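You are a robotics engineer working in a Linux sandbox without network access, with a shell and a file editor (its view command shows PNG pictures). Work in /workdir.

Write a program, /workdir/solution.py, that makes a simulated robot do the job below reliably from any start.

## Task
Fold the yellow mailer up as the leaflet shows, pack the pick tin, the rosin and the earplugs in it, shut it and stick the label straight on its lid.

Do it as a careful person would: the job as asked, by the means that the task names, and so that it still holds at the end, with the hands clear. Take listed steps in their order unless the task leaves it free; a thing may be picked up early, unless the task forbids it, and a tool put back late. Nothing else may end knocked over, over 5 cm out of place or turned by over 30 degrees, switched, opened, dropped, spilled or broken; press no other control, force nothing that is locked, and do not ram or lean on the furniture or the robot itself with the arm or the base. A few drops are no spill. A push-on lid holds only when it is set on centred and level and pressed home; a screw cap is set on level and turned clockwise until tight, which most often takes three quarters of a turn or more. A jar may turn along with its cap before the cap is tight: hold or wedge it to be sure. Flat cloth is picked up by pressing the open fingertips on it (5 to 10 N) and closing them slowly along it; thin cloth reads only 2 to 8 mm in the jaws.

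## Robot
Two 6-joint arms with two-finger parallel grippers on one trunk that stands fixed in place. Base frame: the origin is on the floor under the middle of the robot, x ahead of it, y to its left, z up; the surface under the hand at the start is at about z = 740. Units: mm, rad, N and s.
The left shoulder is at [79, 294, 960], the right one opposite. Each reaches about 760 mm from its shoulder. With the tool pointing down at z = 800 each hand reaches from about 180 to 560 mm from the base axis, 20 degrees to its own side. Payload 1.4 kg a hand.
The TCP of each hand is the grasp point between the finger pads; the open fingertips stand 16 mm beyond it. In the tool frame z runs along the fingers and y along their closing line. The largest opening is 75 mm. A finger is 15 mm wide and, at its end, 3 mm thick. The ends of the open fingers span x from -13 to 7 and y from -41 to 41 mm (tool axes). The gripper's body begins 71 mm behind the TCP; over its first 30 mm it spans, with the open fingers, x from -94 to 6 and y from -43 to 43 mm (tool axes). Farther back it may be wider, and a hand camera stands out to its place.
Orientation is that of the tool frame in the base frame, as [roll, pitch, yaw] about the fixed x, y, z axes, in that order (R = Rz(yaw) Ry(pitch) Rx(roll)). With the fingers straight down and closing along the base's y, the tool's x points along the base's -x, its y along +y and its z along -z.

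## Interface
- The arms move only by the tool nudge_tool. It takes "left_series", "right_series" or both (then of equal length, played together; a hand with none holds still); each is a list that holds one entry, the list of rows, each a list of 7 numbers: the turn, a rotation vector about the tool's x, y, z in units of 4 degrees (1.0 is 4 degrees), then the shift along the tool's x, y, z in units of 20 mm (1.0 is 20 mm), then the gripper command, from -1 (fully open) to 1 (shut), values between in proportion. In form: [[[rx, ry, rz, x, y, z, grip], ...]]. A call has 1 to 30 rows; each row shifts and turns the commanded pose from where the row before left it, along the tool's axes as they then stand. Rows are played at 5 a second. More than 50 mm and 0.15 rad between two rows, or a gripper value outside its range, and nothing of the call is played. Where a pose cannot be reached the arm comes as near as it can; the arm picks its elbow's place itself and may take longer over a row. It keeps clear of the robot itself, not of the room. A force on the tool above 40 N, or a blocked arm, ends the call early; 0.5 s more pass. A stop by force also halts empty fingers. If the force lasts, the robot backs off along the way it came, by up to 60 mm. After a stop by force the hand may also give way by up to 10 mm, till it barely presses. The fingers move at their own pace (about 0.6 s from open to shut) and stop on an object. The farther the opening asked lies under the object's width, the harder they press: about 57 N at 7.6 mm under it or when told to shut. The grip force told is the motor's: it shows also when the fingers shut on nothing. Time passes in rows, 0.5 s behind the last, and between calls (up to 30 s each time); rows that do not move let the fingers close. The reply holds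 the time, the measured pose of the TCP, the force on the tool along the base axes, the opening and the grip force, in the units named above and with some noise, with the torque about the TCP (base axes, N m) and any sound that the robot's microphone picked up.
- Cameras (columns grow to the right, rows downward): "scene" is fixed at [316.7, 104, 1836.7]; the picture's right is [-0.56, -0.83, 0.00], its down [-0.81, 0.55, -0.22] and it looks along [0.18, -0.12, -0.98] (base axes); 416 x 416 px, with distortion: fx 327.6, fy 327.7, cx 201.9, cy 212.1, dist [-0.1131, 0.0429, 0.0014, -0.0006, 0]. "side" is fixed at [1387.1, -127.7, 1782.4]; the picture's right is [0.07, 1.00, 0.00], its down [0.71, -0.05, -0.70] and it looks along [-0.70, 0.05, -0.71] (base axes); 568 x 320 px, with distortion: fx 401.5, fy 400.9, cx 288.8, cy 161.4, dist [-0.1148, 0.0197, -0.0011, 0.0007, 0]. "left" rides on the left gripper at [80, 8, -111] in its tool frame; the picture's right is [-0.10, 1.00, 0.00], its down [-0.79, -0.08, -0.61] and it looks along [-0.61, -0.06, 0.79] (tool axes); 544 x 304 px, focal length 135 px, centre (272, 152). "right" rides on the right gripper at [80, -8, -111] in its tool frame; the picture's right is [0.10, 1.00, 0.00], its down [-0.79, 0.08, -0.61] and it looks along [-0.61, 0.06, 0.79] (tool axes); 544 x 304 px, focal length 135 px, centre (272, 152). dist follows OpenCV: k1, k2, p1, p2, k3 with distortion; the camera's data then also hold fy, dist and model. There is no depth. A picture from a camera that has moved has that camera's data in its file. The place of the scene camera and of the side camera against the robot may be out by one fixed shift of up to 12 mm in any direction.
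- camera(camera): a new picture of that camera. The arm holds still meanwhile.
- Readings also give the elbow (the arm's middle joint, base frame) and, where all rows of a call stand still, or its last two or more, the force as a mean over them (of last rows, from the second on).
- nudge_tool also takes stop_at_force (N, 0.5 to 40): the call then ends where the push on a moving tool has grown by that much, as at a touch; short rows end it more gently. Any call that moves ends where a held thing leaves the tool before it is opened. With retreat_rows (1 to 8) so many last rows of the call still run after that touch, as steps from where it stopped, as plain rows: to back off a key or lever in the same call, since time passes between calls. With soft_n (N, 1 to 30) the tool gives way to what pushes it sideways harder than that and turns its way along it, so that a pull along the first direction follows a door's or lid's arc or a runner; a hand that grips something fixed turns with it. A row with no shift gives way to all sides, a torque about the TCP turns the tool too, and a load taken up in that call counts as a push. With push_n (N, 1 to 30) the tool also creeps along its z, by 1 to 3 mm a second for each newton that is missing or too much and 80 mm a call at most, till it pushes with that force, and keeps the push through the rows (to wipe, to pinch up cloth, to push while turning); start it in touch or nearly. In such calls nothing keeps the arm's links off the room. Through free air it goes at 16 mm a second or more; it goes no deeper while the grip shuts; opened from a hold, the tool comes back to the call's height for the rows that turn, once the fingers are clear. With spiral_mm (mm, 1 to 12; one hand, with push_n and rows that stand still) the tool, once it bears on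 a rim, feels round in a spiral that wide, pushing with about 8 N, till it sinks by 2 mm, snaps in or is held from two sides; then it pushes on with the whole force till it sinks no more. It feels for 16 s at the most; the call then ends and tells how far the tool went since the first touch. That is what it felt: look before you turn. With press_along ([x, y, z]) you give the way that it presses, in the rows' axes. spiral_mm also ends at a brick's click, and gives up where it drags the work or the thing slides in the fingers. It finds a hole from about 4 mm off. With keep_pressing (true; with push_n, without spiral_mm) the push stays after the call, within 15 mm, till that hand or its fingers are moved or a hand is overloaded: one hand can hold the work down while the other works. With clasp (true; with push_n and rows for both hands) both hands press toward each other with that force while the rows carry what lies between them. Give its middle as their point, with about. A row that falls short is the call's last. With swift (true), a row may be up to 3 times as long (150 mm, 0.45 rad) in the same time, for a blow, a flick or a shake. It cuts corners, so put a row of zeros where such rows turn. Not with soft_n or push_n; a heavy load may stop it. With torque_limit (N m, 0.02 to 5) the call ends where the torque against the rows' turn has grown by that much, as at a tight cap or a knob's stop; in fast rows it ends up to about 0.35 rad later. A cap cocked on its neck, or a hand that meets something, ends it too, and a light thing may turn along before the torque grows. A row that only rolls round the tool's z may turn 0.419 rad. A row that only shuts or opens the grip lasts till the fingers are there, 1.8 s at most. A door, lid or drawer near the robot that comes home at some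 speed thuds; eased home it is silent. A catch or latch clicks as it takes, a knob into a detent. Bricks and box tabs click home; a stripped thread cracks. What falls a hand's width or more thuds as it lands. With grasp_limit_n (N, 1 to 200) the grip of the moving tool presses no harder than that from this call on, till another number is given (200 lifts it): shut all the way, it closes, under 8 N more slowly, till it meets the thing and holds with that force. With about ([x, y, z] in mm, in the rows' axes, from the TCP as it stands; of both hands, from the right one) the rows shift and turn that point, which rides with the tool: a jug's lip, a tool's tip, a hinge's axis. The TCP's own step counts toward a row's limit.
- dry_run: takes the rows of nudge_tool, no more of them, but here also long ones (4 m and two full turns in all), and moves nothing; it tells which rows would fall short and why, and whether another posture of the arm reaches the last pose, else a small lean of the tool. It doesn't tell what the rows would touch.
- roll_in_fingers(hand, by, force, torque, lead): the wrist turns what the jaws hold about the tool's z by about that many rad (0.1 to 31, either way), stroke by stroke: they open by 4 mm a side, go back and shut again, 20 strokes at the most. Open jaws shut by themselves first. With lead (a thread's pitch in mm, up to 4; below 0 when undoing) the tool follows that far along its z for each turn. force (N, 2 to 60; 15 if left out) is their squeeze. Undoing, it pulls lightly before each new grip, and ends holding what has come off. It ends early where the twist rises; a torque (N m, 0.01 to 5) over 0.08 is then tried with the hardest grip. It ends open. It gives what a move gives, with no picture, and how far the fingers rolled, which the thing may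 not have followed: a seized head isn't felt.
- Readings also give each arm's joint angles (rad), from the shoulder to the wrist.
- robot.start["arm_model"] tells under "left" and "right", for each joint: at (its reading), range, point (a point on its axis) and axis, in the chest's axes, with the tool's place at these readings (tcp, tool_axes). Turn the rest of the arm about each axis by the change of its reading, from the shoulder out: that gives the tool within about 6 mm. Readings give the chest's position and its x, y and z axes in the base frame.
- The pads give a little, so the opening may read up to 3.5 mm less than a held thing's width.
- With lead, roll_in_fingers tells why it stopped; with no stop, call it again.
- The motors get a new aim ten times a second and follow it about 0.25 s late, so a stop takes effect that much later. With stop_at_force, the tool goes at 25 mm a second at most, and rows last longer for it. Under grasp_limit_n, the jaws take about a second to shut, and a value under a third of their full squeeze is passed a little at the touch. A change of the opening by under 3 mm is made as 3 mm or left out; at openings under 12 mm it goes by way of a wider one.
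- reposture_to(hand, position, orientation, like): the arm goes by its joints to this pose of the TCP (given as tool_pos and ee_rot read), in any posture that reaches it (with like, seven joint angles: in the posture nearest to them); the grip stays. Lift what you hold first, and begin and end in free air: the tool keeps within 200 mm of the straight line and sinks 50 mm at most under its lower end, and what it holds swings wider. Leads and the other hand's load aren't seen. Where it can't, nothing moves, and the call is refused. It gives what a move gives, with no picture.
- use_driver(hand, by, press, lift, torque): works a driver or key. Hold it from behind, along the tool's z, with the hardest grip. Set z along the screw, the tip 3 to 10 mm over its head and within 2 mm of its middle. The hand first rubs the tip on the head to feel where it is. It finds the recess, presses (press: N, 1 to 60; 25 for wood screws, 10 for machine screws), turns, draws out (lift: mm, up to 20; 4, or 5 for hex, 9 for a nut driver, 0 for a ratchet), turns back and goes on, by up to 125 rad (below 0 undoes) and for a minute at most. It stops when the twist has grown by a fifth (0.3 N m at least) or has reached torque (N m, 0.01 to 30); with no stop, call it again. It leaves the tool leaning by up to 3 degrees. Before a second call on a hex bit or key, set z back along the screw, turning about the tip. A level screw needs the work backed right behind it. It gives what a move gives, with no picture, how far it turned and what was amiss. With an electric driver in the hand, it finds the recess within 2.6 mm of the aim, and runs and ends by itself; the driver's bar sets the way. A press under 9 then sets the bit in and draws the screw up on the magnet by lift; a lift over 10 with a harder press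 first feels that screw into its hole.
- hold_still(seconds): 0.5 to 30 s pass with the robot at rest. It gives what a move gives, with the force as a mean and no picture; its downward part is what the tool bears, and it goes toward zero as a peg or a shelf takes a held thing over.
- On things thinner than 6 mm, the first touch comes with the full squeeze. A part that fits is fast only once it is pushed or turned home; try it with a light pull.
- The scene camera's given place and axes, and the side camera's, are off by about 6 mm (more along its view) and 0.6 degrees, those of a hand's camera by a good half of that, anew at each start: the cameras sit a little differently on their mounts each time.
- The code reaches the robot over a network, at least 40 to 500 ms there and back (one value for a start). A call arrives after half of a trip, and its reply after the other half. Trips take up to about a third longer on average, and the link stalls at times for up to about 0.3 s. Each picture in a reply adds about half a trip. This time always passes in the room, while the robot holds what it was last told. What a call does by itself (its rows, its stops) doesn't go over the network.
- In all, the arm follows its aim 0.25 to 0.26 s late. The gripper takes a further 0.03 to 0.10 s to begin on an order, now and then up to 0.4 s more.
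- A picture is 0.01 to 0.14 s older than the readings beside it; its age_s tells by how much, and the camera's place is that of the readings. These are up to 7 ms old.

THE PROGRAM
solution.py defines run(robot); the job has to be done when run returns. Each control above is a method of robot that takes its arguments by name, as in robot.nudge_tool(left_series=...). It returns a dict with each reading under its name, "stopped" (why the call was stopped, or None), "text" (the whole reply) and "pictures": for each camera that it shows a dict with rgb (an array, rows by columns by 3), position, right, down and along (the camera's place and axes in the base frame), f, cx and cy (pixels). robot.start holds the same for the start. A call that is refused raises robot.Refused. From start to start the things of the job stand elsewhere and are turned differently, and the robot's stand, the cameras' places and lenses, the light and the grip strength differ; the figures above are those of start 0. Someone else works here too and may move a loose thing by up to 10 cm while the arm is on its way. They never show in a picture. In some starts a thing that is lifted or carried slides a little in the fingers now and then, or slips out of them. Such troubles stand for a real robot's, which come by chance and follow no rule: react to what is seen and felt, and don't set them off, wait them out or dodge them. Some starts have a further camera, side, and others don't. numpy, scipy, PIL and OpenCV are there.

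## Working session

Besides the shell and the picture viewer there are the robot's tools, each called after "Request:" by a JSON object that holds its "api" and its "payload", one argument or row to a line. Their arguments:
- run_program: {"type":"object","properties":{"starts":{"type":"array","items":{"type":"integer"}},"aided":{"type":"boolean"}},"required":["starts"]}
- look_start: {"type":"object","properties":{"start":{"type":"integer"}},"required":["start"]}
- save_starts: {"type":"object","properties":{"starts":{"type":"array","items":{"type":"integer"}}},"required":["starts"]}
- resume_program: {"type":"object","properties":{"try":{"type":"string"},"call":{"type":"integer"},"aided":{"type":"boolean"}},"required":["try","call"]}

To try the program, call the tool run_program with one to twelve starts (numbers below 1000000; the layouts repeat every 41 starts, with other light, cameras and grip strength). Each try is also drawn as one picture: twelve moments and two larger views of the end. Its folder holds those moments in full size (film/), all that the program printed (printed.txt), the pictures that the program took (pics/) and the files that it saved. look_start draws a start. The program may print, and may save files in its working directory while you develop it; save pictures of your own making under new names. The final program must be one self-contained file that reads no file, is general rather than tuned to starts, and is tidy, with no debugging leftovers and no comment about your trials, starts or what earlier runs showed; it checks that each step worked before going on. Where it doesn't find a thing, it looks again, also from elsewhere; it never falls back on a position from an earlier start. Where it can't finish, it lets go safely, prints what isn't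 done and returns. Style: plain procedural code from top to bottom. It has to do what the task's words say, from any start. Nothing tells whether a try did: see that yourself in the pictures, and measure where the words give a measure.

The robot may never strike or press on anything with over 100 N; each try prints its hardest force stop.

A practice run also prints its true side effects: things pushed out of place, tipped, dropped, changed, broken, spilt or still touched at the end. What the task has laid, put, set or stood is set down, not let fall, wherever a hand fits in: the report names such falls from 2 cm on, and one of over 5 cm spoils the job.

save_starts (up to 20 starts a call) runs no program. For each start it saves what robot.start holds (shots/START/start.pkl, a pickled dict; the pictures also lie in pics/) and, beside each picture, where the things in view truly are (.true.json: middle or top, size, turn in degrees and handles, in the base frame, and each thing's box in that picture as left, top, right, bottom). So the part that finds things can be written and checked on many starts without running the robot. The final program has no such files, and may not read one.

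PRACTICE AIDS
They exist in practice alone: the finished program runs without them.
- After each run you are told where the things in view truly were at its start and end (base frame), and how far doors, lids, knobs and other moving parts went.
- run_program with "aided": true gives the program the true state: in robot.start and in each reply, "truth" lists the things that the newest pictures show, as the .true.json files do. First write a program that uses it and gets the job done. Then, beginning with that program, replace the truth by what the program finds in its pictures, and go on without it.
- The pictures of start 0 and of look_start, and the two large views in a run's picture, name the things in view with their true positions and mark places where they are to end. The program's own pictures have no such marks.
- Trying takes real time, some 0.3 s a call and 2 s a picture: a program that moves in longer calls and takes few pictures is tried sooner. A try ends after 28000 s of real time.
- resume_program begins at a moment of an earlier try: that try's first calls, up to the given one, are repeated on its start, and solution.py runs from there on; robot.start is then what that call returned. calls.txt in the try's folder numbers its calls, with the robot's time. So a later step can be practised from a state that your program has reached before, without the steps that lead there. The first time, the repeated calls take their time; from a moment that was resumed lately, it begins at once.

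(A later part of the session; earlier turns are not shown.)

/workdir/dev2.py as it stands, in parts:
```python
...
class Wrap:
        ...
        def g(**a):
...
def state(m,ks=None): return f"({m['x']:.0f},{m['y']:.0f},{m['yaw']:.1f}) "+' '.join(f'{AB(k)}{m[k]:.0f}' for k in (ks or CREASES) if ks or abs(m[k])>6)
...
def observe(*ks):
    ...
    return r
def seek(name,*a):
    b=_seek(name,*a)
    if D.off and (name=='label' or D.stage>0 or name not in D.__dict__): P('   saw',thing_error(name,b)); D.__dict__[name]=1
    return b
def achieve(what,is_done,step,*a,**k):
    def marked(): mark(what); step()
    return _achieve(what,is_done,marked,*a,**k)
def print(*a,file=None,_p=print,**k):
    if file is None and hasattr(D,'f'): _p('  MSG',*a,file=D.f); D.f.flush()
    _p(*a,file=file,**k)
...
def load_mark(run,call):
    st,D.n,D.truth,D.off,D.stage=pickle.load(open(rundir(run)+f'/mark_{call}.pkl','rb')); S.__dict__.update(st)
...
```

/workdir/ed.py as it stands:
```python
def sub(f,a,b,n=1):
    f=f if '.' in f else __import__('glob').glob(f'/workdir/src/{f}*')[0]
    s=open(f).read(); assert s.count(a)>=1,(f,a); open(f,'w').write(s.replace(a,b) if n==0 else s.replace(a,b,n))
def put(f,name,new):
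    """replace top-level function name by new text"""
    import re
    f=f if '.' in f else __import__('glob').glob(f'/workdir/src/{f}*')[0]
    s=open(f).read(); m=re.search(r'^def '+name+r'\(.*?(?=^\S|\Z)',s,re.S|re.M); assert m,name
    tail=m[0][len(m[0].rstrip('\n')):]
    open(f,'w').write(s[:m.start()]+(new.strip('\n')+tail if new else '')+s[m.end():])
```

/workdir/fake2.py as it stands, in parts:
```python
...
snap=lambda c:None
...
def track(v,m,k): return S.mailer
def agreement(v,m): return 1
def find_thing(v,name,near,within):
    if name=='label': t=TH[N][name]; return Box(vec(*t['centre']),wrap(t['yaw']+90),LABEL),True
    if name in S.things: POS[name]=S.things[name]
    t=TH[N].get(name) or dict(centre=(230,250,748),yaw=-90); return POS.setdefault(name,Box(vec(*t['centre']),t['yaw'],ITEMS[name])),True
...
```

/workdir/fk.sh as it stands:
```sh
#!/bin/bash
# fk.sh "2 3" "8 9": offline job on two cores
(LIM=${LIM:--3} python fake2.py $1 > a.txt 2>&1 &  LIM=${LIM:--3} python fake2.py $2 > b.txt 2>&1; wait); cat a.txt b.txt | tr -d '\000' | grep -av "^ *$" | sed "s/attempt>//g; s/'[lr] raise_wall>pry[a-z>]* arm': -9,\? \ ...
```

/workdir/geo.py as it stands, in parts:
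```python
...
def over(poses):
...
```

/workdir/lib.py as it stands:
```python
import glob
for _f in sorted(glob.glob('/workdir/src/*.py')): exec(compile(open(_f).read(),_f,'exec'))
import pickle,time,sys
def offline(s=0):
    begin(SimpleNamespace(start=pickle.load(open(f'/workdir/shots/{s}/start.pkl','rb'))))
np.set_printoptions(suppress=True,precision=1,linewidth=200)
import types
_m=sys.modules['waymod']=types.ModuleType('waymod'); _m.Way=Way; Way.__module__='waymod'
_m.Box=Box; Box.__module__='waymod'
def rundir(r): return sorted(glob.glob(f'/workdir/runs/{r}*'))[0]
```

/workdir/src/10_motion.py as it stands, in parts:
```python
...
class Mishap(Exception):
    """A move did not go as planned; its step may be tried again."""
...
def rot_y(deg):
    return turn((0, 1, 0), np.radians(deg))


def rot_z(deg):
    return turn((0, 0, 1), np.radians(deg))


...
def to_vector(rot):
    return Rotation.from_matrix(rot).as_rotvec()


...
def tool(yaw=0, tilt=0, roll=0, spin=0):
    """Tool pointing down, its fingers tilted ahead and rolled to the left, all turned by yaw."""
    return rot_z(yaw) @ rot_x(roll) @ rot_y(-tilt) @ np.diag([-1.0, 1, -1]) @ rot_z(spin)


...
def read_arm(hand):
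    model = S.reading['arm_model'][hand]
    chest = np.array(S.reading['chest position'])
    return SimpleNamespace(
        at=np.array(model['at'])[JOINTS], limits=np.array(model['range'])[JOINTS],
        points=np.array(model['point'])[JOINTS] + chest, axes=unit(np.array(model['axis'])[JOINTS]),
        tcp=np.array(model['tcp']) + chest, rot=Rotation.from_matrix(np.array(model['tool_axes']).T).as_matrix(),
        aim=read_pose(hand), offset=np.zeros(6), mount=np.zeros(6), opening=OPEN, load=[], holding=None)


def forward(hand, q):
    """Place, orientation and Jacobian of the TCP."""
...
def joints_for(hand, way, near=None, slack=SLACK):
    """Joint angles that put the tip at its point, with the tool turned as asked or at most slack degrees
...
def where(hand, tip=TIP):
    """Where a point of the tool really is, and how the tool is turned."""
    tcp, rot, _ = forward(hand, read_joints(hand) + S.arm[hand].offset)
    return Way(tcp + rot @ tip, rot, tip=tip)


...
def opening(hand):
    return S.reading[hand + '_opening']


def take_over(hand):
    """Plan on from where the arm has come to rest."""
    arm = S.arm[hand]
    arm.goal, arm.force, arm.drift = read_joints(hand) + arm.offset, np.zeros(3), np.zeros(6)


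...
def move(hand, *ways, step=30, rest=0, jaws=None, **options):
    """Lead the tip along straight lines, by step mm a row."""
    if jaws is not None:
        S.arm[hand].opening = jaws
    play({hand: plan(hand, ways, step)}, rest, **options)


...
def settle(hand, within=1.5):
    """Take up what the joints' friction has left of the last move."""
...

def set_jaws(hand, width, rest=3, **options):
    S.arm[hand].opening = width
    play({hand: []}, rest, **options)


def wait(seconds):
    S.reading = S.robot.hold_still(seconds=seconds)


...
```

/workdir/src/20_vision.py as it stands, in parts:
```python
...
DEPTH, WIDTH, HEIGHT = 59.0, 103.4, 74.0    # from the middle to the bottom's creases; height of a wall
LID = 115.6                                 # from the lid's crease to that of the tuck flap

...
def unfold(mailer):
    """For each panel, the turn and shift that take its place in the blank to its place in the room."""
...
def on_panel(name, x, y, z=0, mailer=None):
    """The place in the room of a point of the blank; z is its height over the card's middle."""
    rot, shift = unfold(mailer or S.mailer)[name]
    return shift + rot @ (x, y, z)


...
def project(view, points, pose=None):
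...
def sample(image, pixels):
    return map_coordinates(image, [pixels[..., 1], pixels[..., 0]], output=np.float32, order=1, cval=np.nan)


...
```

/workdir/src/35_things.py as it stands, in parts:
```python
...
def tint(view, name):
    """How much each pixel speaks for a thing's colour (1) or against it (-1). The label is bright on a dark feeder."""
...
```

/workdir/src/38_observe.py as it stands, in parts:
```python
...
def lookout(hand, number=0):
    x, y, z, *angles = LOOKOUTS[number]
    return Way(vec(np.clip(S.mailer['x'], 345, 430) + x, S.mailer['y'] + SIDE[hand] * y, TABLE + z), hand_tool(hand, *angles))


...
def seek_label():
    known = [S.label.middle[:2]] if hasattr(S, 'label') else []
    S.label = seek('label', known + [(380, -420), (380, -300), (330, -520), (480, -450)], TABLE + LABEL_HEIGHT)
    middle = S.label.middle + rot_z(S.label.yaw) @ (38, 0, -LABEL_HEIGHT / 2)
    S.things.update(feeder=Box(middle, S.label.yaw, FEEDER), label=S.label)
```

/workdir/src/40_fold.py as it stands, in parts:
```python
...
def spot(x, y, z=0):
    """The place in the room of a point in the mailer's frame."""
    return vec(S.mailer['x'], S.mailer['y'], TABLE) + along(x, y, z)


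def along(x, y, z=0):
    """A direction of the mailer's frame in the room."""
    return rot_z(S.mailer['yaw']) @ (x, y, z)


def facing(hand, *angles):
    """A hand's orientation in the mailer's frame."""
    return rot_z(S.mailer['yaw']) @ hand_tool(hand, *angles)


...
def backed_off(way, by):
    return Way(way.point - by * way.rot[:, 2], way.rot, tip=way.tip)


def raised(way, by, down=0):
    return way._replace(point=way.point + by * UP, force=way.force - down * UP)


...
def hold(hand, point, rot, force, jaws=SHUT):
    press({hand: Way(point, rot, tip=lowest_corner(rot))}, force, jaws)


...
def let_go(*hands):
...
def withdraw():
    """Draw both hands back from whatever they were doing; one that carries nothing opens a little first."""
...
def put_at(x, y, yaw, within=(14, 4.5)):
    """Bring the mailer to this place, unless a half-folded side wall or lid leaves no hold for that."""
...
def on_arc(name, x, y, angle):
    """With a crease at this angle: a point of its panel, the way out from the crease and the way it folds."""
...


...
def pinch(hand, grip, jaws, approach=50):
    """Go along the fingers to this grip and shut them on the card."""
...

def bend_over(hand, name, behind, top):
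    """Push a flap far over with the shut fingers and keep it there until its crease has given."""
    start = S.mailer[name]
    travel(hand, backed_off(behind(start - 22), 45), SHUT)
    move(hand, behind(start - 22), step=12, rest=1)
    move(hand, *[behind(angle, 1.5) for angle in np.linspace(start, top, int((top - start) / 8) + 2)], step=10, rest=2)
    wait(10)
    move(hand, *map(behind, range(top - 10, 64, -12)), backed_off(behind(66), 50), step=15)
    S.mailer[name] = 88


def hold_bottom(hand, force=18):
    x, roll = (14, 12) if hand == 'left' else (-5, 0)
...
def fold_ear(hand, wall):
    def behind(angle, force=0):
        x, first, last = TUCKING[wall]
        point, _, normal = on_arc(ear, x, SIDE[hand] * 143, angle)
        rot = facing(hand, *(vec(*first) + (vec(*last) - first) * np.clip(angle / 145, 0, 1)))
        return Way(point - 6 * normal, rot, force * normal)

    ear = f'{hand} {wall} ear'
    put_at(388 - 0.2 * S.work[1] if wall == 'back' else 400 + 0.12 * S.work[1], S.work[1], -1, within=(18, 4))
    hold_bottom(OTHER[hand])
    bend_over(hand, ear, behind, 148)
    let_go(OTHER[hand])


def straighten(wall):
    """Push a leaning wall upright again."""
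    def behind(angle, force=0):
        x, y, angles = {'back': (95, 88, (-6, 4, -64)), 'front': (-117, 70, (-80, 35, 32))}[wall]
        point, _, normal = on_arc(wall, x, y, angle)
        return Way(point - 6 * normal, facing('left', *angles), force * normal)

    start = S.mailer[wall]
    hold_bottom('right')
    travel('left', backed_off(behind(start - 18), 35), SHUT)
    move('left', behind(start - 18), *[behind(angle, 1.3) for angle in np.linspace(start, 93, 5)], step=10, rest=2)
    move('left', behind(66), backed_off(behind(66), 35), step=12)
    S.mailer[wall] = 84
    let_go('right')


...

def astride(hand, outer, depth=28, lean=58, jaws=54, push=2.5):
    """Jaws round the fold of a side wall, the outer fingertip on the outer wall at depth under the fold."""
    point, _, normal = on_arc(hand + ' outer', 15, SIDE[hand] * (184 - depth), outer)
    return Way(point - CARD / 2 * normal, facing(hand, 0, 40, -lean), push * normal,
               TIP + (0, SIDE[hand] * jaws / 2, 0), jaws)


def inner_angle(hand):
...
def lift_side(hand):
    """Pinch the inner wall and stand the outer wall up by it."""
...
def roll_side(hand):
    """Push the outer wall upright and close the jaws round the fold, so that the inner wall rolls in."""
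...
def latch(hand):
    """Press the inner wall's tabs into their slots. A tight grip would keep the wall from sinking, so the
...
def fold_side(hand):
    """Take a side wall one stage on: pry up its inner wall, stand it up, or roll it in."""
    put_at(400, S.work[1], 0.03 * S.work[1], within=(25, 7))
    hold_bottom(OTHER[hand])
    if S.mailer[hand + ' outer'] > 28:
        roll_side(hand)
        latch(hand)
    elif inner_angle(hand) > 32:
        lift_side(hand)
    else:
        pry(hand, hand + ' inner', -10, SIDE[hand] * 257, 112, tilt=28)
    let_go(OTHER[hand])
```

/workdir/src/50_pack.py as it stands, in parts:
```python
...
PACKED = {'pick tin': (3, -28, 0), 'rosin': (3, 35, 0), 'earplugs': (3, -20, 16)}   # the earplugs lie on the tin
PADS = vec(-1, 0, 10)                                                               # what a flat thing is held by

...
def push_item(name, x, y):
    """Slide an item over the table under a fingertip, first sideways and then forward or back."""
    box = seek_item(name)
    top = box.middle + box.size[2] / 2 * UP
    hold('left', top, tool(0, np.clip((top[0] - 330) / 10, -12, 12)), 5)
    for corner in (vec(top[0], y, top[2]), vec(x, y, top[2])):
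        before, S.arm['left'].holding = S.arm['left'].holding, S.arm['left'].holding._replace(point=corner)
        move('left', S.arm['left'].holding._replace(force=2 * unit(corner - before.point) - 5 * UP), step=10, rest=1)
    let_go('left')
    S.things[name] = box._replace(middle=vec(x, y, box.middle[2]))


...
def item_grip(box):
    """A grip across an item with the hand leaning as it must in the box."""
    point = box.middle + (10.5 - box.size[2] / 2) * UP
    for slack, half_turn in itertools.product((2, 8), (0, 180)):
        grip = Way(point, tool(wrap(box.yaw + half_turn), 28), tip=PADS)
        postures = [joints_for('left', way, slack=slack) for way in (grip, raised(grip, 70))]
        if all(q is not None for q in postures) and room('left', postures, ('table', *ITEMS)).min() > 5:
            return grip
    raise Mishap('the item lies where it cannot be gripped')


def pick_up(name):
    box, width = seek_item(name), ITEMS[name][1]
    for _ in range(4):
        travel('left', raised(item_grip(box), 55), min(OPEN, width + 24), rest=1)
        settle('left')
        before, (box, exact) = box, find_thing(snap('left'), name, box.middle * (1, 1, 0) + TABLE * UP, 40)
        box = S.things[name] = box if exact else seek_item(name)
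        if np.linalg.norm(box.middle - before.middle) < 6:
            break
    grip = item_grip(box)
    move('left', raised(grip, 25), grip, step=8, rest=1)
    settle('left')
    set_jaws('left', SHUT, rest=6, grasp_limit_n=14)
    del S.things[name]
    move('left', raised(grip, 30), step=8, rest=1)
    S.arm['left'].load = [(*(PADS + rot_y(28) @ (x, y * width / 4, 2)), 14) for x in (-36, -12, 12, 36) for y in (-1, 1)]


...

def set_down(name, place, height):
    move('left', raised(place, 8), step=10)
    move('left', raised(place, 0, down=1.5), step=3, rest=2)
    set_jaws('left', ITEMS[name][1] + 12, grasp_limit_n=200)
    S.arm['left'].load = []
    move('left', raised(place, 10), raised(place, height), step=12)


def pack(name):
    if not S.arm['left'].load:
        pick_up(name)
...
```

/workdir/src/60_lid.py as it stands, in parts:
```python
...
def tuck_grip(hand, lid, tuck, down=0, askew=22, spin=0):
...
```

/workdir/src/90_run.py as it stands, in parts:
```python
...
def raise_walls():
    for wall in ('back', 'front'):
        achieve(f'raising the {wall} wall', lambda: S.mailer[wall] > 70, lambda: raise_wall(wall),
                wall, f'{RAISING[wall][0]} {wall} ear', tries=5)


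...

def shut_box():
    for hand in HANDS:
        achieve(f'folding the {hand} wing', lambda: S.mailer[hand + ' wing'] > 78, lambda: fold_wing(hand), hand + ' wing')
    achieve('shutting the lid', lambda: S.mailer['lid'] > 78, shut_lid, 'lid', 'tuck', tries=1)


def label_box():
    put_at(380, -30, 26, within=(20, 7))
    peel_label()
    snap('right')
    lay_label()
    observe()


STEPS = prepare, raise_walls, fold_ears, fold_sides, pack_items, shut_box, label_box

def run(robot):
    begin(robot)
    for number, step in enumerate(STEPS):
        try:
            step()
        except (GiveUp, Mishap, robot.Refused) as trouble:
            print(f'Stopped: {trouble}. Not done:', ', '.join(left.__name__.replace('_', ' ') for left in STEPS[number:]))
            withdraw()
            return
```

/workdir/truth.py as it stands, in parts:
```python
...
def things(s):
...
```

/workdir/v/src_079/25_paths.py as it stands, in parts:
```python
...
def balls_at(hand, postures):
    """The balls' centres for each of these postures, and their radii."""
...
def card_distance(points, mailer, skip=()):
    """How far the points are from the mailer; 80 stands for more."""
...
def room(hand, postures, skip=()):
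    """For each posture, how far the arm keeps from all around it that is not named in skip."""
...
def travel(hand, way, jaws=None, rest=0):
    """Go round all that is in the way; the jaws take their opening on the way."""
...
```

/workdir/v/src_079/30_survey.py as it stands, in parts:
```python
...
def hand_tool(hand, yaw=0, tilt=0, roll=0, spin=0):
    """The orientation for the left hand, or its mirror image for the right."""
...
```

View /workdir/v/m.png

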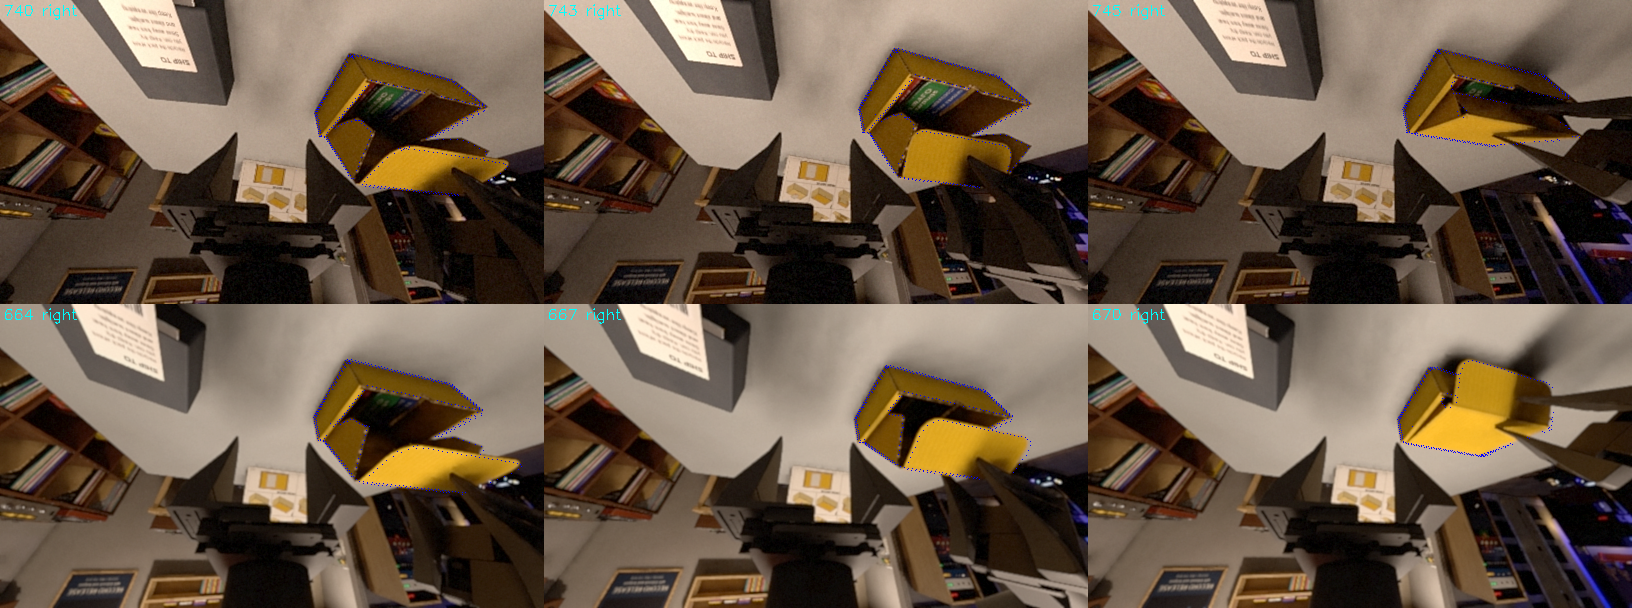

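```bash
cd /workdir
cat > t.py <<'E'
exec(open('/workdir/dev2.py').read())
load_mark('084_start12',607)
print(S.arm['right'].limits, state(S.mailer),file=sys.stdout)
m0=dict(S.mailer)
for bx,by,yaw in((388,10,2),(365,10,2),(410,0,-4)):
 for hand in ('right','left'):
  for spin in (0,180):
   for ask in (0,10,22):
    S.mailer={**m0,'x':bx,'y':by,'yaw':yaw,'left wing':0}
    out=[];q=None
    S.arm[hand].opening=3
    for t in (0,30,60,75,90,110,125,140,150):
        S.mailer['tuck']=t; S.mailer['lid']=5
        w=tuck_grip(hand,5,t,0,ask,spin); q=joints_for(hand,w,None if q is None else q)
        if q is None: out.append('  --  '); continue
        p,r,_=forward(hand,q); e=np.degrees(np.linalg.norm(to_vector(r@w.rot.T)))
        out.append(f'{e:2.0f}/{room(hand,q,("tuck",))[0]:3.0f}')
    print(bx,hand,spin,ask,*out,file=sys.stdout)
E
python t.py
```

```text
[[-2.6  3. ]
 [-1.5  2.1]
 [ 0.   3.1]
 [-1.5  1.5]
 [ 0.   3.1]
 [-2.1  2.1]] (386,14,0.1) front77 back88 LFE88 LBE86 LO90 LR86 LI85 RFE88 RBE88 RO89 RR77 RI83
388 right 0 0  0/  8  0/ 13  0/ 22  0/ 27  0/ 33  3/ 19 10/-12  9/ -8  9/-15
388 right 0 10  0/ 24  0/ 25  0/ 28  0/ 29  2/ 34  8/ 34   --     --     --  
388 right 0 22  0/ 36  0/ 36  0/ 36  0/ 36  5/ 36 15/ 36   --     --     --  
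388 right 180 0  7/-10  4/-13  0/ -8  0/-15  0/ -8  0/-15  0/ -9  0/-15  0/-14
388 right 180 10  2/ -3  0/-14  0/ -7  0/ -5  0/ -4  2/ -5  5/ -9  6/ -8  7/-13
388 right 180 22  0/ 14  0/  7  0/  2  0/  2  1/  2  8/  5 13/ -0   --     --  
388 left 0 0  0/  9  0/ 13  0/ 22  0/ 27  1/ 33  2/ 19 10/-13 10/ -9  9/-17
388 left 0 10  0/ 24  0/ 25  0/ 28  0/ 29  3/ 34  8/ 33   --     --     --  
388 left 0 22  0/ 36  0/ 36  0/ 36  0/ 36  6/ 36   --     --     --     --  
388 left 180 0  7/-10  5/-12  0/ -7  0/-15  0/ -8  0/-15  0/ -9  0/-15  0/-14
388 left 180 10  3/ -4  1/-13  0/ -7  0/ -5  0/ -4  3/ -5  5/ -9  6/ -8  7/-14
388 left 180 22  0/ 14  0/  7  0/  2  0/  2  1/  2  8/  5 13/ -0   --     --  
365 right 0 0  0/  8  0/ 13  0/ 22  0/ 28  1/ 34  6/ 20 11/-13 10/ -9  9/-16
365 right 0 10  0/ 24  0/ 25  0/ 28  0/ 29  3/ 35 10/ 34   --     --     --  
365 right 0 22  0/ 36  0/ 36  0/ 36  0/ 36  7/ 36   --     --     --     --  
365 right 180 0  7/-10  4/-13  0/ -8  0/-15  0/ -8  0/-15  0/ -9  0/-15  0/-14
365 right 180 10  2/ -3  0/-14  0/ -7  0/ -5  0/ -4  3/ -5  5/ -9  7/ -9  8/-14
365 right 180 22  0/ 14  0/  7  0/  2  0/  2  2/  3  9/  5 14/ -0   --     --  
365 left 0 0  0/  9  0/ 13  0/ 22  0/ 28  1/ 34  5/ 20 11/-14 10/-10 10/-17
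365 left 0 10  0/ 24  0/ 25  0/ 28  0/ 29  4/ 35 10/ 34   --     --     --  
365 left 0 22  0/ 36  0/ 36  0/ 36  0/ 36  7/ 36   --     --     --     --  
365 left 180 0  8/-10  5/-12  0/ -7  0/-15  0/ -8  0/-15  0/ -9  0/-15  0/-14
365 left 180 10  3/ -4  1/-13  0/ -7  0/ -5  0/ -4  3/ -5  5/ -9  7/ -9  8/-14
365 left 180 22  0/ 14  0/  7  0/  2  0/  2  2/  4  9/  5 14/ -0   --     --  
410 right 0 0  0/  8  0/ 13  0/ 22  0/ 27  1/ 33  3/ 19 14/-17 13/-14 12/-14
410 right 0 10  0/ 24  0/ 25  0/ 28  0/ 29  3/ 34  9/ 34   --     --     --  
410 right 0 22  0/ 36  0/ 36  0/ 36  0/ 36  6/ 36   --     --     --     --  
410 right 180 0 10/-13  6/-10  0/ -8  0/-15  0/ -8  0/-15  0/ -9  0/-15  0/-14
410 right 180 10  5/ -6  2/-12  0/ -7  0/ -5  0/ -4  2/ -5  5/ -9  6/ -9  7/-14
410 right 180 22  1/ 14  0/  7  0/  2  0/  2  1/  2  8/  5 13/ -1   --     --  
410 left 0 0  0/  9  0/ 13  0/ 22  0/ 27  0/ 32  0/ 19  6/ -5  5/-15  5/ -9
410 left 0 10  0/ 24  0/ 25  0/ 28  0/ 29  1/ 32  5/ 34 15/ 17 15/-15 14/ -9
410 left 0 22  0/ 36  0/ 36  0/ 36  0/ 36  3/ 36 12/ 36   --     --     --  
410 left 180 0  4/ -9  2/-15  0/ -8  0/-15  0/ -8  0/-15  0/ -9  0/-15  0/-14
410 left 180 10  0/  0  0/-14  0/ -7  0/ -5  0/ -4  1/ -6  4/ -9  6/ -7  7/-13
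410 left 180 22  0/ 14  0/  7  0/  2  0/  2  0/  1  6/  3 11/  0 15/ -5   --  
```

```bash
cd /workdir; cat > t.py <<'E'
exec(open('/workdir/dev2.py').read())
load_mark('084_start12',607)
m0=dict(S.mailer); hand='right'
def grip(lid,t,ask,spin,px,py):
    rot, shift = unfold({**S.mailer, 'lid': lid, 'tuck': t})['tuck']
    return Way(shift + rot @ (px, SIDE[hand] * py, 0), rot @ rot_z(-SIDE[hand] * ask) @ hand_tool(hand, 0, 0, -90, spin))
for bx,by,yaw in((388,10,-12),(388,10,0),(388,10,12),(388,10,24)):
  for spin,ask,px in ((0,-8,298),(0,0,298),(0,6,298),(180,14,300),(180,20,300),(180,28,300)):
    S.mailer={**m0,'x':bx,'y':by,'yaw':yaw,'left wing':0}
    out=[];q=None
    S.arm[hand].opening=3
    for t in (0,30,60,90,110,125,140):
        S.mailer['tuck']=t; S.mailer['lid']=2
        w=grip(2,t,ask,spin,px,66); q=joints_for(hand,w,None if q is None else q)
        if q is None: out.append('  --  '); continue
        p,r,_=forward(hand,q); e=np.degrees(np.linalg.norm(to_vector(r@w.rot.T)))
        c,rr=balls_at(hand,q); g=card_distance(c[0],S.mailer,('tuck',))-rr
        out.append(f'{e:2.0f}/{g.min():3.0f}#{g.argmin():<2d}'); ql=q
    print(yaw,spin,ask,*out,np.round(ql,1),file=sys.stdout)
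E
python t.py
```

```text
-12 0 -8  2/  3#58  3/ 13#58  3/ 27#58  1/ 25#54  3/ 11#54   --     --   [ 0.2  0.6  2.6 -1.5  0.3 -2. ]
-12 0 0  0/ 13#58  0/ 16#58  0/ 24#58  3/ 36#0   6/ 22#54   --     --   [ 0.3  0.6  2.7 -1.5  0.5 -2. ]
-12 0 6  0/ 22#58  0/ 23#58  0/ 27#58  4/ 36#0   9/ 31#54   --     --   [ 0.3  0.5  2.7 -1.5  0.6 -2. ]
-12 180 14 11/  9#38  6/  5#38  0/ -3#38  2/ -0#36  6/  1#43  9/ -2#30 12/ -6#47 [ 0.2  0.6  2.5 -1.5  0.5  0.7]
-12 180 20  9/ 19#38  4/ 13#38  0/  4#38  3/  6#36 10/  7#36 14/  2#30   --   [ 0.2  0.6  2.6 -1.5  0.7  0.9]
-12 180 28  7/ 32#38  3/ 26#38  0/ 18#38  4/ 15#38 14/ 13#36   --     --   [ 0.3  0.5  2.7 -1.5  0.9  1.2]
0 0 -8  4/  6#58  5/ 15#58  3/ 27#58  1/ 26#54  2/ 11#54  5/-11#54  5/ -7#53 [0.2 0.8 1.8 0.7 0.1 2. ]
0 0 0  0/ 12#58  0/ 16#58  0/ 24#58  0/ 34#58  1/ 22#54 11/-11#54 11/ -8#54 [0.2 0.9 1.8 0.7 0.1 2. ]
0 0 6  0/ 22#58  0/ 23#58  0/ 27#58  1/ 34#58  5/ 31#54   --     --   [ 0.2  0.7  2.6 -1.5  0.3 -2. ]
0 180 14  1/  6#38  0/ -3#38  0/ -3#38  0/ -2#36  4/  1#30  7/ -2#30  9/ -5#47 [ 0.2  0.8  2.3 -1.5  0.3  0.8]
0 180 20  0/ 16#37  0/  9#38  0/  4#38  0/  3#36  7/  4#36 11/  1#30 14/ -3#30 [ 0.2  0.7  2.3 -1.5  0.4  0.8]
0 180 28  0/ 31#38  0/ 25#38  0/ 18#38  1/ 12#38 10/ 10#36   --     --   [ 0.2  0.6  2.5 -1.5  0.6  1.2]
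12 0 -8  8/ 11#58 10/ 14#58 12/ 22#58 12/ 32#58 12/ 30#54  3/  1#54  1/-11#54 [0.2 1.1 1.4 1.5 0.2 1.5]
12 0 0  3/ 17#58  3/ 20#58  4/ 26#58  4/ 34#58  4/ 30#54 12/ 21#54  2/ -8#54 [0.2 1.1 1.4 1.5 0.1 1.4]
12 0 6  0/ 22#58  0/ 23#58  0/ 27#58  0/ 32#58  2/ 32#54  8/  7#54  8/ -8#54 [0.2 1.1 1.4 1.5 0.1 1.4]
12 180 14  0/  6#38  0/ -3#38  0/ -2#38  0/ -2#36  3/  1#36  6/ -2#30  9/ -4#47 [ 0.2  0.9  2.  -1.5  0.1  0.9]
12 180 20  0/ 16#37  0/  9#38  0/  4#38  0/  3#36  5/  3#36  9/  2#30 13/ -2#30 [ 0.2  0.8  2.1 -1.5  0.2  0.9]
12 180 28  0/ 31#38  0/ 25#38  0/ 18#38  0/ 11#38  8/  9#36 14/  8#36   --   [ 0.2  0.8  2.2 -1.5  0.4  1.1]
24 0 -8   --     --     --     --   14/ 30#54 12/ 15#54 10/ -0#54 [0.2 1.1 1.2 1.5 0.3 1.6]
24 0 0 11/ 21#58 13/ 24#58 14/ 31#58   --   10/ 36#54  9/ 21#54  9/  6#54 [0.2 1.1 1.3 1.5 0.1 1.5]
24 0 6  9/ 28#58  9/ 28#58  9/ 31#58 10/ 36#0  10/ 35#42 14/ 25#42  9/ 10#54 [0.2 1.1 1.3 1.5 0.1 1.5]
24 180 14  7/  4#37  1/ -2#38  0/ -3#38  3/  1#36  5/  2#36  8/  2#30 12/ -0#30 [ 0.2  1.   1.8 -1.5  0.1  1. ]
24 180 20  6/ 15#37  0/  9#38  0/  4#38  0/  3#36  5/  4#36 10/  4#30 15/  0#30 [ 0.2  1.   1.9 -1.5  0.1  1. ]
24 180 28  5/ 31#37  0/ 25#38  0/ 18#38  0/ 11#38  7/ 10#36 13/  9#36   --   [ 0.2  0.9  2.  -1.5  0.2  1.2]
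```

```bash
cd /workdir
cat > t.py <<'E'
from ed import *
# closed loop
sub('10','''def set_jaws(''','''def follow(hand, ways, across, most=3):
    """Take the ways one by one; while a load keeps the tip off its place along the direction across, push harder."""
    extra = 0
    for way in ways:
        move(hand, way._replace(force=way.force + extra * across), step=10, rest=1)
        extra = np.clip(extra + (way.point - where(hand, way.tip).point) @ across / 9, -most, most)


def set_jaws(''')
sub('10',"load=[], holding=None)","load=[], source=None, holding=None)")
sub('38','''def seek(name,''','''def glance(hand, *changed):
    """Follow the mailer with one picture from a hand that waits beside it."""
    views = [snap(hand)]
    mailer = track(views, S.mailer, changed)
    if agreement(views, mailer) > 0.5:
        S.mailer.update({name: mailer[name] for name in ('x', 'y', 'yaw', *changed)})


def seek(name,''')
# folding
sub('40',"    move('left', behind(66), backed_off(behind(66), 35), step=12)","    move('left', behind(66), backed_off(behind(66), 80), step=12)")
sub('40',"jaws=54, push=2.5)","jaws=54, push=1.7)")
sub('40','''    hold_bottom(OTHER[hand])
    if S.mailer[hand + ' outer'] > 28:
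        roll_side(hand)
        latch(hand)
    elif inner_angle(hand) > 32:
        lift_side(hand)
    else:
''','''    if S.mailer[hand + ' outer'] > 28:
        hold_bottom(OTHER[hand], 12)
        roll_side(hand)
        latch(hand)
    elif inner_angle(hand) > 32:
        hold_bottom(OTHER[hand], 12)
        lift_side(hand)
    else:
        hold_bottom(OTHER[hand])
''')
put('40','bend_over','''
def bend_over(hand, name, behind, top, run_up=22):
    """Push a flap far over with the shut fingers and keep it there until its crease has given."""
    start = S.mailer[name]
    travel(hand, backed_off(behind(start - run_up), 45), SHUT)
    move(hand, behind(start - run_up), step=12, rest=1)
    move(hand, *[behind(angle, 1.5) for angle in np.linspace(start, top, int((top - start) / 8) + 2)], step=10, rest=2)
    wait(10)
    move(hand, *map(behind, range(top - 10, 64, -12)), backed_off(behind(66), 50), step=15)
    S.mailer[name] = 88
''')
# packing
sub('50','''    for corner in (vec(top[0], y, top[2]), vec(x, y, top[2])):
        before''','''    missed = where('left').point[2] < top[2] - 8
    for corner in () if missed else (vec(top[0], y, top[2]), vec(x, y, top[2])):
        before''')
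sub('50',"    S.things[name] = box._replace(middle=vec(x, y, box.middle[2]))","    S.things[name] = box if missed else box._replace(middle=vec(x, y, box.middle[2]))")
sub('50',"PADS = vec(-1, 0, 10)                                                               # what a flat thing is held by",
"HELD = vec(-1, 0, 10) - rot_y(28) @ (7, 0, 0)   # an item's middle in the tool frame, a little ahead of the pads")
sub('50',"tip=PADS","tip=HELD",0); sub('50',"(PADS + rot_y","(HELD + rot_y")
sub('50',"    del S.things[name]\n","    del S.things[name]\n    S.arm['left'].source = grip\n")
put('50','set_down','''
def set_down(name, place, height):
    """Lower an item into the box and move it up to the back wall, so that the tuck flap has room in front."""
    end = place._replace(point=place.point + along(9, 0))
    move('left', raised(place, 8), step=10)
    move('left', raised(place, 4), raised(end, 3), raised(end, 0, down=1.5), step=3, rest=2)
    set_jaws('left', ITEMS[name][1] + 12, grasp_limit_n=200)
    S.arm['left'].load = []
    move('left', raised(end, 8), raised(place, 25), raised(place, height), step=12)
''')
E
python t.py; cat > src/60_lid.py <<'E'


# ---------------------------------------------------------------- the lid

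def tuck_grip(hand, lid, tuck, down=0, askew=22, spin=0):
    rot, shift = unfold({**S.mailer, 'lid': lid, 'tuck': tuck})['tuck']
    return Way(shift + rot @ (295, SIDE[hand] * 62, 0), rot @ rot_z(-SIDE[hand] * askew) @ hand_tool(hand, 0, 0, -90, spin),
               -down * UP)


def fold_wing(hand):
    """One hand steadies the lid by its tuck flap while the other bends a wing in."""
    def behind(angle, force=0):
        point, _, normal = on_arc(wing, 183, SIDE[hand] * 139, angle)
        rot = facing(hand, *(vec(-3, 6, -56) + vec(18, 15, -4) * np.clip(angle / 145, 0, 1)))
        return Way(point - 6 * normal, rot, force * normal)

    wing, other = hand + ' wing', OTHER[hand]
    grip = tuck_grip(other, S.mailer['lid'], S.mailer['tuck'])
    pinch(other, grip, 45)
    move(other, raised(grip, 0, down=4), rest=1)
    bend_over(hand, wing, behind, 151 if S.mailer[wing] < 60 else 157, np.interp(S.mailer[wing], (-15, 0, 60), (22, 36, 26)))
    move(other, grip, rest=1)
    set_jaws(other, 30, rest=2)
    move(other, backed_off(grip, 60), step=15)


def lid_tool(lean):
    return rot_z(S.mailer['yaw']) @ rot_y(-lean) @ hand_tool('left', -90, 48)


def astride_lid(lid, tuck, lean, jaws, down=4, off=CARD / 2):
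    """Jaws round the fold between lid and tuck flap, the near fingertip on the flap."""
    point = on_panel('tuck', 294, 5, -off, {**S.mailer, 'lid': lid, 'tuck': tuck})
    return Way(point, lid_tool(lean), along(0.25 * down * (lean < 8), 0, -down), TIP + (5, -jaws / 2, 0), jaws)


def far_on_lid(lid, lean, jaws, down=3):
    """The far fingertip on the lid."""
    point = on_panel('lid', 203, 5, -CARD / 2, {**S.mailer, 'lid': lid})
    return Way(point, lid_tool(lean), -down * UP, TIP + (5, jaws / 2, 0), jaws)


def between(*keys, parts=5):
    return [values for start, end in zip(keys, keys[1:]) for values in np.linspace(start, end, parts + 1)[1:]]


def check_tuck():
    """See where the lid is, and from the near fingertip whether the flap is still folded far enough to go in."""
    glance('right', 'lid')
    rot, shift = unfold(S.mailer)['lid']
    outward, _, inward = (where('left', TIP + (5, -opening('left') / 2, 0)).point - shift) @ rot - (248.3, 0, 0)
    S.mailer['tuck'] = np.degrees(np.arctan2(inward, outward)) + 2
    if S.mailer['tuck'] < 105 or np.hypot(inward, outward) < 20:
        raise Mishap('the tuck flap has slipped')


def fold_tuck(lid):
    """The right hand bends the tuck flap down; the left one takes it over and folds it against the lid."""
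    def grip(lid, tuck, down=4):
        return tuck_grip('right', lid, tuck, down, 12, 180)._replace(force=along(0.2 * down, 0, -down))

    start = S.mailer['lid'], S.mailer['tuck']
    pinch('right', grip(*start, 0), 45 if start[1] < 30 else 32)
    follow('right', [grip(*angles) for angles in between(start, (lid, 95), parts=6)] + [grip(lid, 95)] * 2, along(1, 0))
    S.mailer.update(lid=lid, tuck=92)
    glance('left')
    travel('left', astride_lid(lid, 92, 0, OPEN, 0, off=35), OPEN, rest=1)
    move('left', astride_lid(lid, 92, 0, OPEN, 0, off=10), step=6, rest=1)
    settle('left', 3)
    move('left', astride_lid(lid, 92, 0, OPEN, 3), astride_lid(lid, 92, 0, 55), step=4, rest=2)
    snap('left')
    move('right', grip(lid, 92, 0), jaws=22, rest=3)
    move('right', backed_off(grip(lid, 92, 0), 60), step=12)
    travel('right', lookout('right'), OPEN)
    snap('right')
    follow('left', [astride_lid(lid, tuck, 0, jaws, 5) for tuck, jaws in
                    ((95, 55), (101, 55), (107, 50), (114, 46), (122, 42), (122, 42))], along(1, 0))
    S.mailer['tuck'] = 122
    check_tuck()


def press_lid():
    hold('left', spot(-35, 0, TOP), facing('left', -75, 30), 14)
    wait(8)
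    let_go('left')


def shut_lid():
    """Swing the lid with its folded flap into the box, let the flap spring out and press the lid down."""
    if S.mailer['lid'] > 70:
        return press_lid()
    if S.mailer['tuck'] > 20:
        observe('lid', 'tuck')
    upright = 90 - S.mailer['back']
    fold_tuck(np.clip(S.mailer['lid'], upright + 10, upright + 18))
    move('left', *[astride_lid(lid, 122, lean, 42, down) for lid, lean, down in
                   between((S.mailer['lid'], 0, 5), (upright + 58, 29, 2), parts=14)], step=10, rest=1)
    follow('left', [astride_lid(upright + lid, 122, 34, 42, 2) for lid in (63, 66, 66)], UP)
    S.mailer['lid'] = upright + 65
    check_tuck()
    if S.mailer['lid'] < upright + 52:
        raise Mishap('the lid does not go down')
    move('left', *[far_on_lid(upright + lid, *values) for lid, *values in between((66, 34, 42), (68, 10, 55), (72, 5, 74))],
         step=10, rest=2)
    snap('right')
    move('left', *[far_on_lid(upright + lid, 5, 74) for lid in range(76, 91, 3)], far_on_lid(upright + 90, 5, 74, 12),
         step=10, rest=2)
    wait(8)
    move('left', far_on_lid(upright + 90, 5, 74, 0), far_on_lid(upright + 30, 5, 74, 0), step=15)
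    S.mailer.update({'back': 89, 'front': 89, 'lid': 91, 'tuck': 96, 'left wing': 91, 'right wing': 91})
E
cat > src/70_label.py <<'E'


# ---------------------------------------------------------------- the label

LABEL_PLACE = (0, -20)      # its middle in the mailer's frame


def label_tool(yaw):
    return tool(yaw, 40, 0, 90)


def peel_label():
    """Lift the end that stands out over the feeder with the lower finger, pinch it and draw the label off."""
    def on_label(x, y=0, z=0):
        return S.label.middle + rot_z(S.label.yaw) @ (x, y, z)

    def under(angle, jaws=42, back=0):
        return Way(on_label(-15 - back - 30 * cos(angle), 0, 30 * sin(angle)), label_tool(S.label.yaw),
                   tip=vec(0, -jaws / 2, -2), jaws=jaws)

    seek_label()
    travel('right', backed_off(under(-12, back=14), 45), 42, rest=1)
    snap('right')
    move('right', under(-12, back=14), step=8, rest=1)
    settle('right')
    move('right', *map(under, range(-12, 51, 6)), step=4, rest=1)
    settle('right')
    move('right', *[under(50, jaws) for jaws in (35, 28, 22, 16, 10, 5, 0)], rest=4)
    grip = S.arm['right'].source = under(50, 0)
    move('right', *[grip._replace(point=grip.point + rot_z(S.label.yaw) @ (ahead, 0, up))
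                    for ahead, up in ((2, 12), (10, 30), (22, 50), (24, 90))], step=4, rest=1)
    view = snap('right')
    pixels = project(view, np.array([on_label(x, y) for x in (0, 15, 30) for y in (-20, 0, 20)]))
    if np.median(np.nan_to_num(sample(tint(view, 'label'), pixels), nan=-1)) > 0:
        raise Mishap('the label is still on its feeder')
    del S.things['label']
    S.arm['right'].load = [(x, 0, z, 16) for x in (-18, 18) for z in (30, 55, 80)]


def lay_label():
    """Set the label's far end on the lid, lay the rest down behind it and slip the fingers off."""
    def laying(back, height, jaws=SHUT):
        point = spot(LABEL_PLACE[0] + LABEL[0] / 2 - back, LABEL_PLACE[1], TOP + height)
        return Way(point, label_tool(S.mailer['yaw']), tip=vec(0, -jaws / 2, 28), jaws=jaws)

    travel('right', laying(38, 90))
    move('right', laying(38, 60), step=8, rest=1)
    settle('right')
    snap('left')
    move('right', laying(38, 46), laying(55, 27), laying(60, 12), laying(63, 1), step=4, rest=2)
    snap('left')
    S.arm['right'].load = []
    hold('left', spot(28, -8, TOP), facing('left', -75, 42), 12)
    move('right', *[laying(63, 1, jaws) for jaws in (8, 16, 24)], rest=2)
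    move('right', laying(73, -1, 24), laying(98, -2, 24), laying(123, 1, 24), step=4, rest=1)
    travel('right', lookout('right'))
    let_go('left')
    for x in (0, -30):
        hold('left', spot(LABEL_PLACE[0] + x, LABEL_PLACE[1], TOP), facing('left', -75, 30), 10)
        let_go('left')


def stick_label():
    if not S.arm['right'].load:
        put_at(380, -30, 26, within=(20, 7))
        peel_label()
    lay_label()


def label_on_lid():
    return not S.arm['right'].load and any(find_thing(view, 'label', spot(*LABEL_PLACE, TOP), 25)[0] for view in S.views)
E
cat > t.py <<'E'
from ed import *
sub('20',"LID = 115.6                                 # from the lid's crease to that of the tuck flap","TOP = HEIGHT + 1                            # of the shut lid")
sub('90',"wall, f'{RAISING[wall][0]} {wall} ear', tries=5)","wall, f'{RAISING[wall][0]} {wall} ear', 'left wing', tries=5)")
put('90','shut_box','''
def shut_box():
    put_at(388, 10, 2, within=(25, 7))
    for hand in HANDS:
        wing = hand + ' wing'
        achieve(f'folding the {wing}', lambda: S.mailer[wing] > 82, lambda: fold_wing(hand), wing)
    achieve('shutting the lid', lambda: S.mailer['lid'] > 84, shut_lid, 'lid')
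''')
put('90','label_box','''
def label_box():
    achieve('sticking the label on', label_on_lid, stick_label, tries=3)
''')
E
python t.py; grep -n "LID\b" src/*; cat fake2.py
```

```text
"""python fake2.py N..: whole job on a perfect-tracking stand-in; reports reach failures and tight gaps"""
import os,sys
_d=f'/tmp/fk{os.getpid()}'; os.makedirs(_d,exist_ok=True); os.chdir(_d)
exec(open('/workdir/dev2.py').read())
TH=pickle.load(open('/workdir/v/things.pkl','rb'))
class Fake:
    Refused=Exception
    def __init__(s,n): s.start=pickle.load(open(f'/workdir/shots/{n}/start.pkl','rb'))
    def __getattr__(s,k):
        def f(**a):
            r=dict(S.reading); r.update(stopped=None,text='click' if 'latch' in stack() else '',truth=[]); r['time']+=.7+a.get('seconds',0)+.2*max([len(v[0]) for x,v in a.items() if 'series' in x]+[0])
            for h in HANDS:
                q=S.arm[h].goal-S.arm[h].offset; j=np.zeros(7); j[JOINTS]=q; t,R,_=forward(h,q)
                r.update({h+'_joint angles':j,h+'_tool_pos':t,h+'_ee_rot':Rotation.from_matrix(R).as_euler('xyz'),h+'_contact_force':-np.array(S.arm[h].force),h+'_opening':max(2.1 if 'pack' not in stack() else ITEMS[[k for k in PACKED if k not in DONE][0]][1],S.arm[h].opening)}); r.pop(h+'_mean force',None)
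            return r
        return f
snap=lambda c:None
def survey():
    t=TH[N]['yellow mailer']; S.mailer=flat_mailer(*t['centre'][:2],wrap(t['yaw']+90))
    for h in HANDS: swing(h,home(h))
def track(v,m,k): return S.mailer
def agreement(v,m): return 1
def find_thing(v,name,near,within):
    if name=='label': t=TH[N][name]; return Box(vec(*t['centre']),wrap(t['yaw']+90),LABEL),True
    if name in S.things: POS[name]=S.things[name]
    t=TH[N].get(name) or dict(centre=(230,250,748),yaw=-90); return POS.setdefault(name,Box(vec(*t['centre']),t['yaw'],ITEMS[name])),True
def find_label(v): return find_thing(v,'label',0,0)
_pack=pack
def pack(name): _pack(name); DONE.append(name)
def lies_in_box(name): return name in DONE
_push=push_item
def push_item(name,x,y): _push(name,x,y); POS[name]=S.things[name]; G['pushes']=G.get('pushes',0)+1
_aim=aim_for
def aim_for(h,q,force,tip):
    c,r=balls_at(h,q); o,ro=balls_at(OTHER[h],S.arm[OTHER[h]].goal); st=stack(); key='>'.join(x.split(':')[0] for x in st.split('>')[:3])
    g={'arm':(cdist(c[0],o[0])-ro-r[:,None]).min()}
    for k,b in S.things.items():
        if not(k in ITEMS and('push_item' in st or 'pick_up' in st)) and not(k in('label','feeder') and 'peel' in st): g[k]=(box_distance(c[0],b)-r).min()
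    g['forearm-card']=(card_distance(c[0,:17],S.mailer)-r[:17]).min()
    if q[2]<0.75: G[h[0]+' '+key+' STRETCH']=min(q[2]*100,G.get(h[0]+' '+key+' STRETCH',99))
    for k,v in g.items():
        if v<LIM and 'together' not in st: G[h[0]+' '+key+' '+k]=min(v,G.get(h[0]+' '+key+' '+k,99))
    return _aim(h,q,force,tip)
_jf=joints_for
def joints_for(h,way,near=None,slack=SLACK):
    q=_jf(h,way,near,slack)
    if q is not None and sys._getframe(1).f_code.co_name=='plan':
        e=np.degrees(np.linalg.norm(to_vector(forward(h,q)[1].T@way.rot))); key='>'.join(x.split(':')[0] for x in stack().split('>')[:3])+' SLACK'
        if e>4: G[key]=max(e,G.get(key,0))
    return q
mark=lambda n:None; LIM=float(os.environ.get('LIM',4))
for N in map(int,sys.argv[1:]):
    S.__dict__.clear(); G={}; POS={}; DONE=[]; D.stage=0; D.n=0; D.t0=time.time(); full()(Fake(N)); o=[l for l in open('out.txt').read().split('\n') if l and not l.startswith('   V') and 'click' not in l]
    print(N,np.round(S.work),'\n  '.join(l[:200] for l in o),'\n    ',{k:round(v) for k,v in G.items()},file=sys.stdout)
```

```bash
cd /workdir; cat > t.py <<'E'
from ed import *
sub('90','''STEPS = prepare''','''def put_back():
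    """Lay whatever is in the hands down where it was taken from, and draw back."""
    for hand, arm in S.arm.items():
        with contextlib.suppress(Mishap):
            if arm.load:
                take_over(hand)
                travel(hand, raised(arm.source, 50))
                move(hand, arm.source, step=6, rest=1)
                arm.load = []
    withdraw()


STEPS = prepare''')
sub('90','''STEPS[number:]))
            withdraw()''','''STEPS[number:]))
            put_back()''')
sub('fake2.py','def find_label(v)','''tint=lambda v,n:0
project=lambda v,p:0
sample=lambda a,b:-1
_lay=lay_label
def lay_label(): _lay(); DONE.append('label')
def label_on_lid(): return 'label' in DONE
def find_label(v)''')
E
python t.py; time ./fk.sh "1 12" "14 36"
```

```text
1 [385.  23.] end call 464 t 1138  
     {pushes: 3, raise_wall>put_at SLACK: 12, raise_wall>pinch SLACK: 17, raise_wall SLACK: 4, shut_lid>fold_tuck SLACK: 5}
12 [345.  34.] end call 472 t 1161  
     {pushes: 3, make_room>push_item>hold SLACK: 5, make_room>push_item SLACK: 5, }
14 [385.   0.] end call 466 t 1145  
     {pushes: 3, raise_wall>put_at SLACK: 12, raise_wall>pinch SLACK: 5}
36 [385.   0.] end call 458 t 1139  
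     {pushes: 3, raise_wall>put_at SLACK: 12, raise_wall>pinch SLACK: 5}
real	0m37.281s
user	1m11.837s
sys	0m0.279s
```

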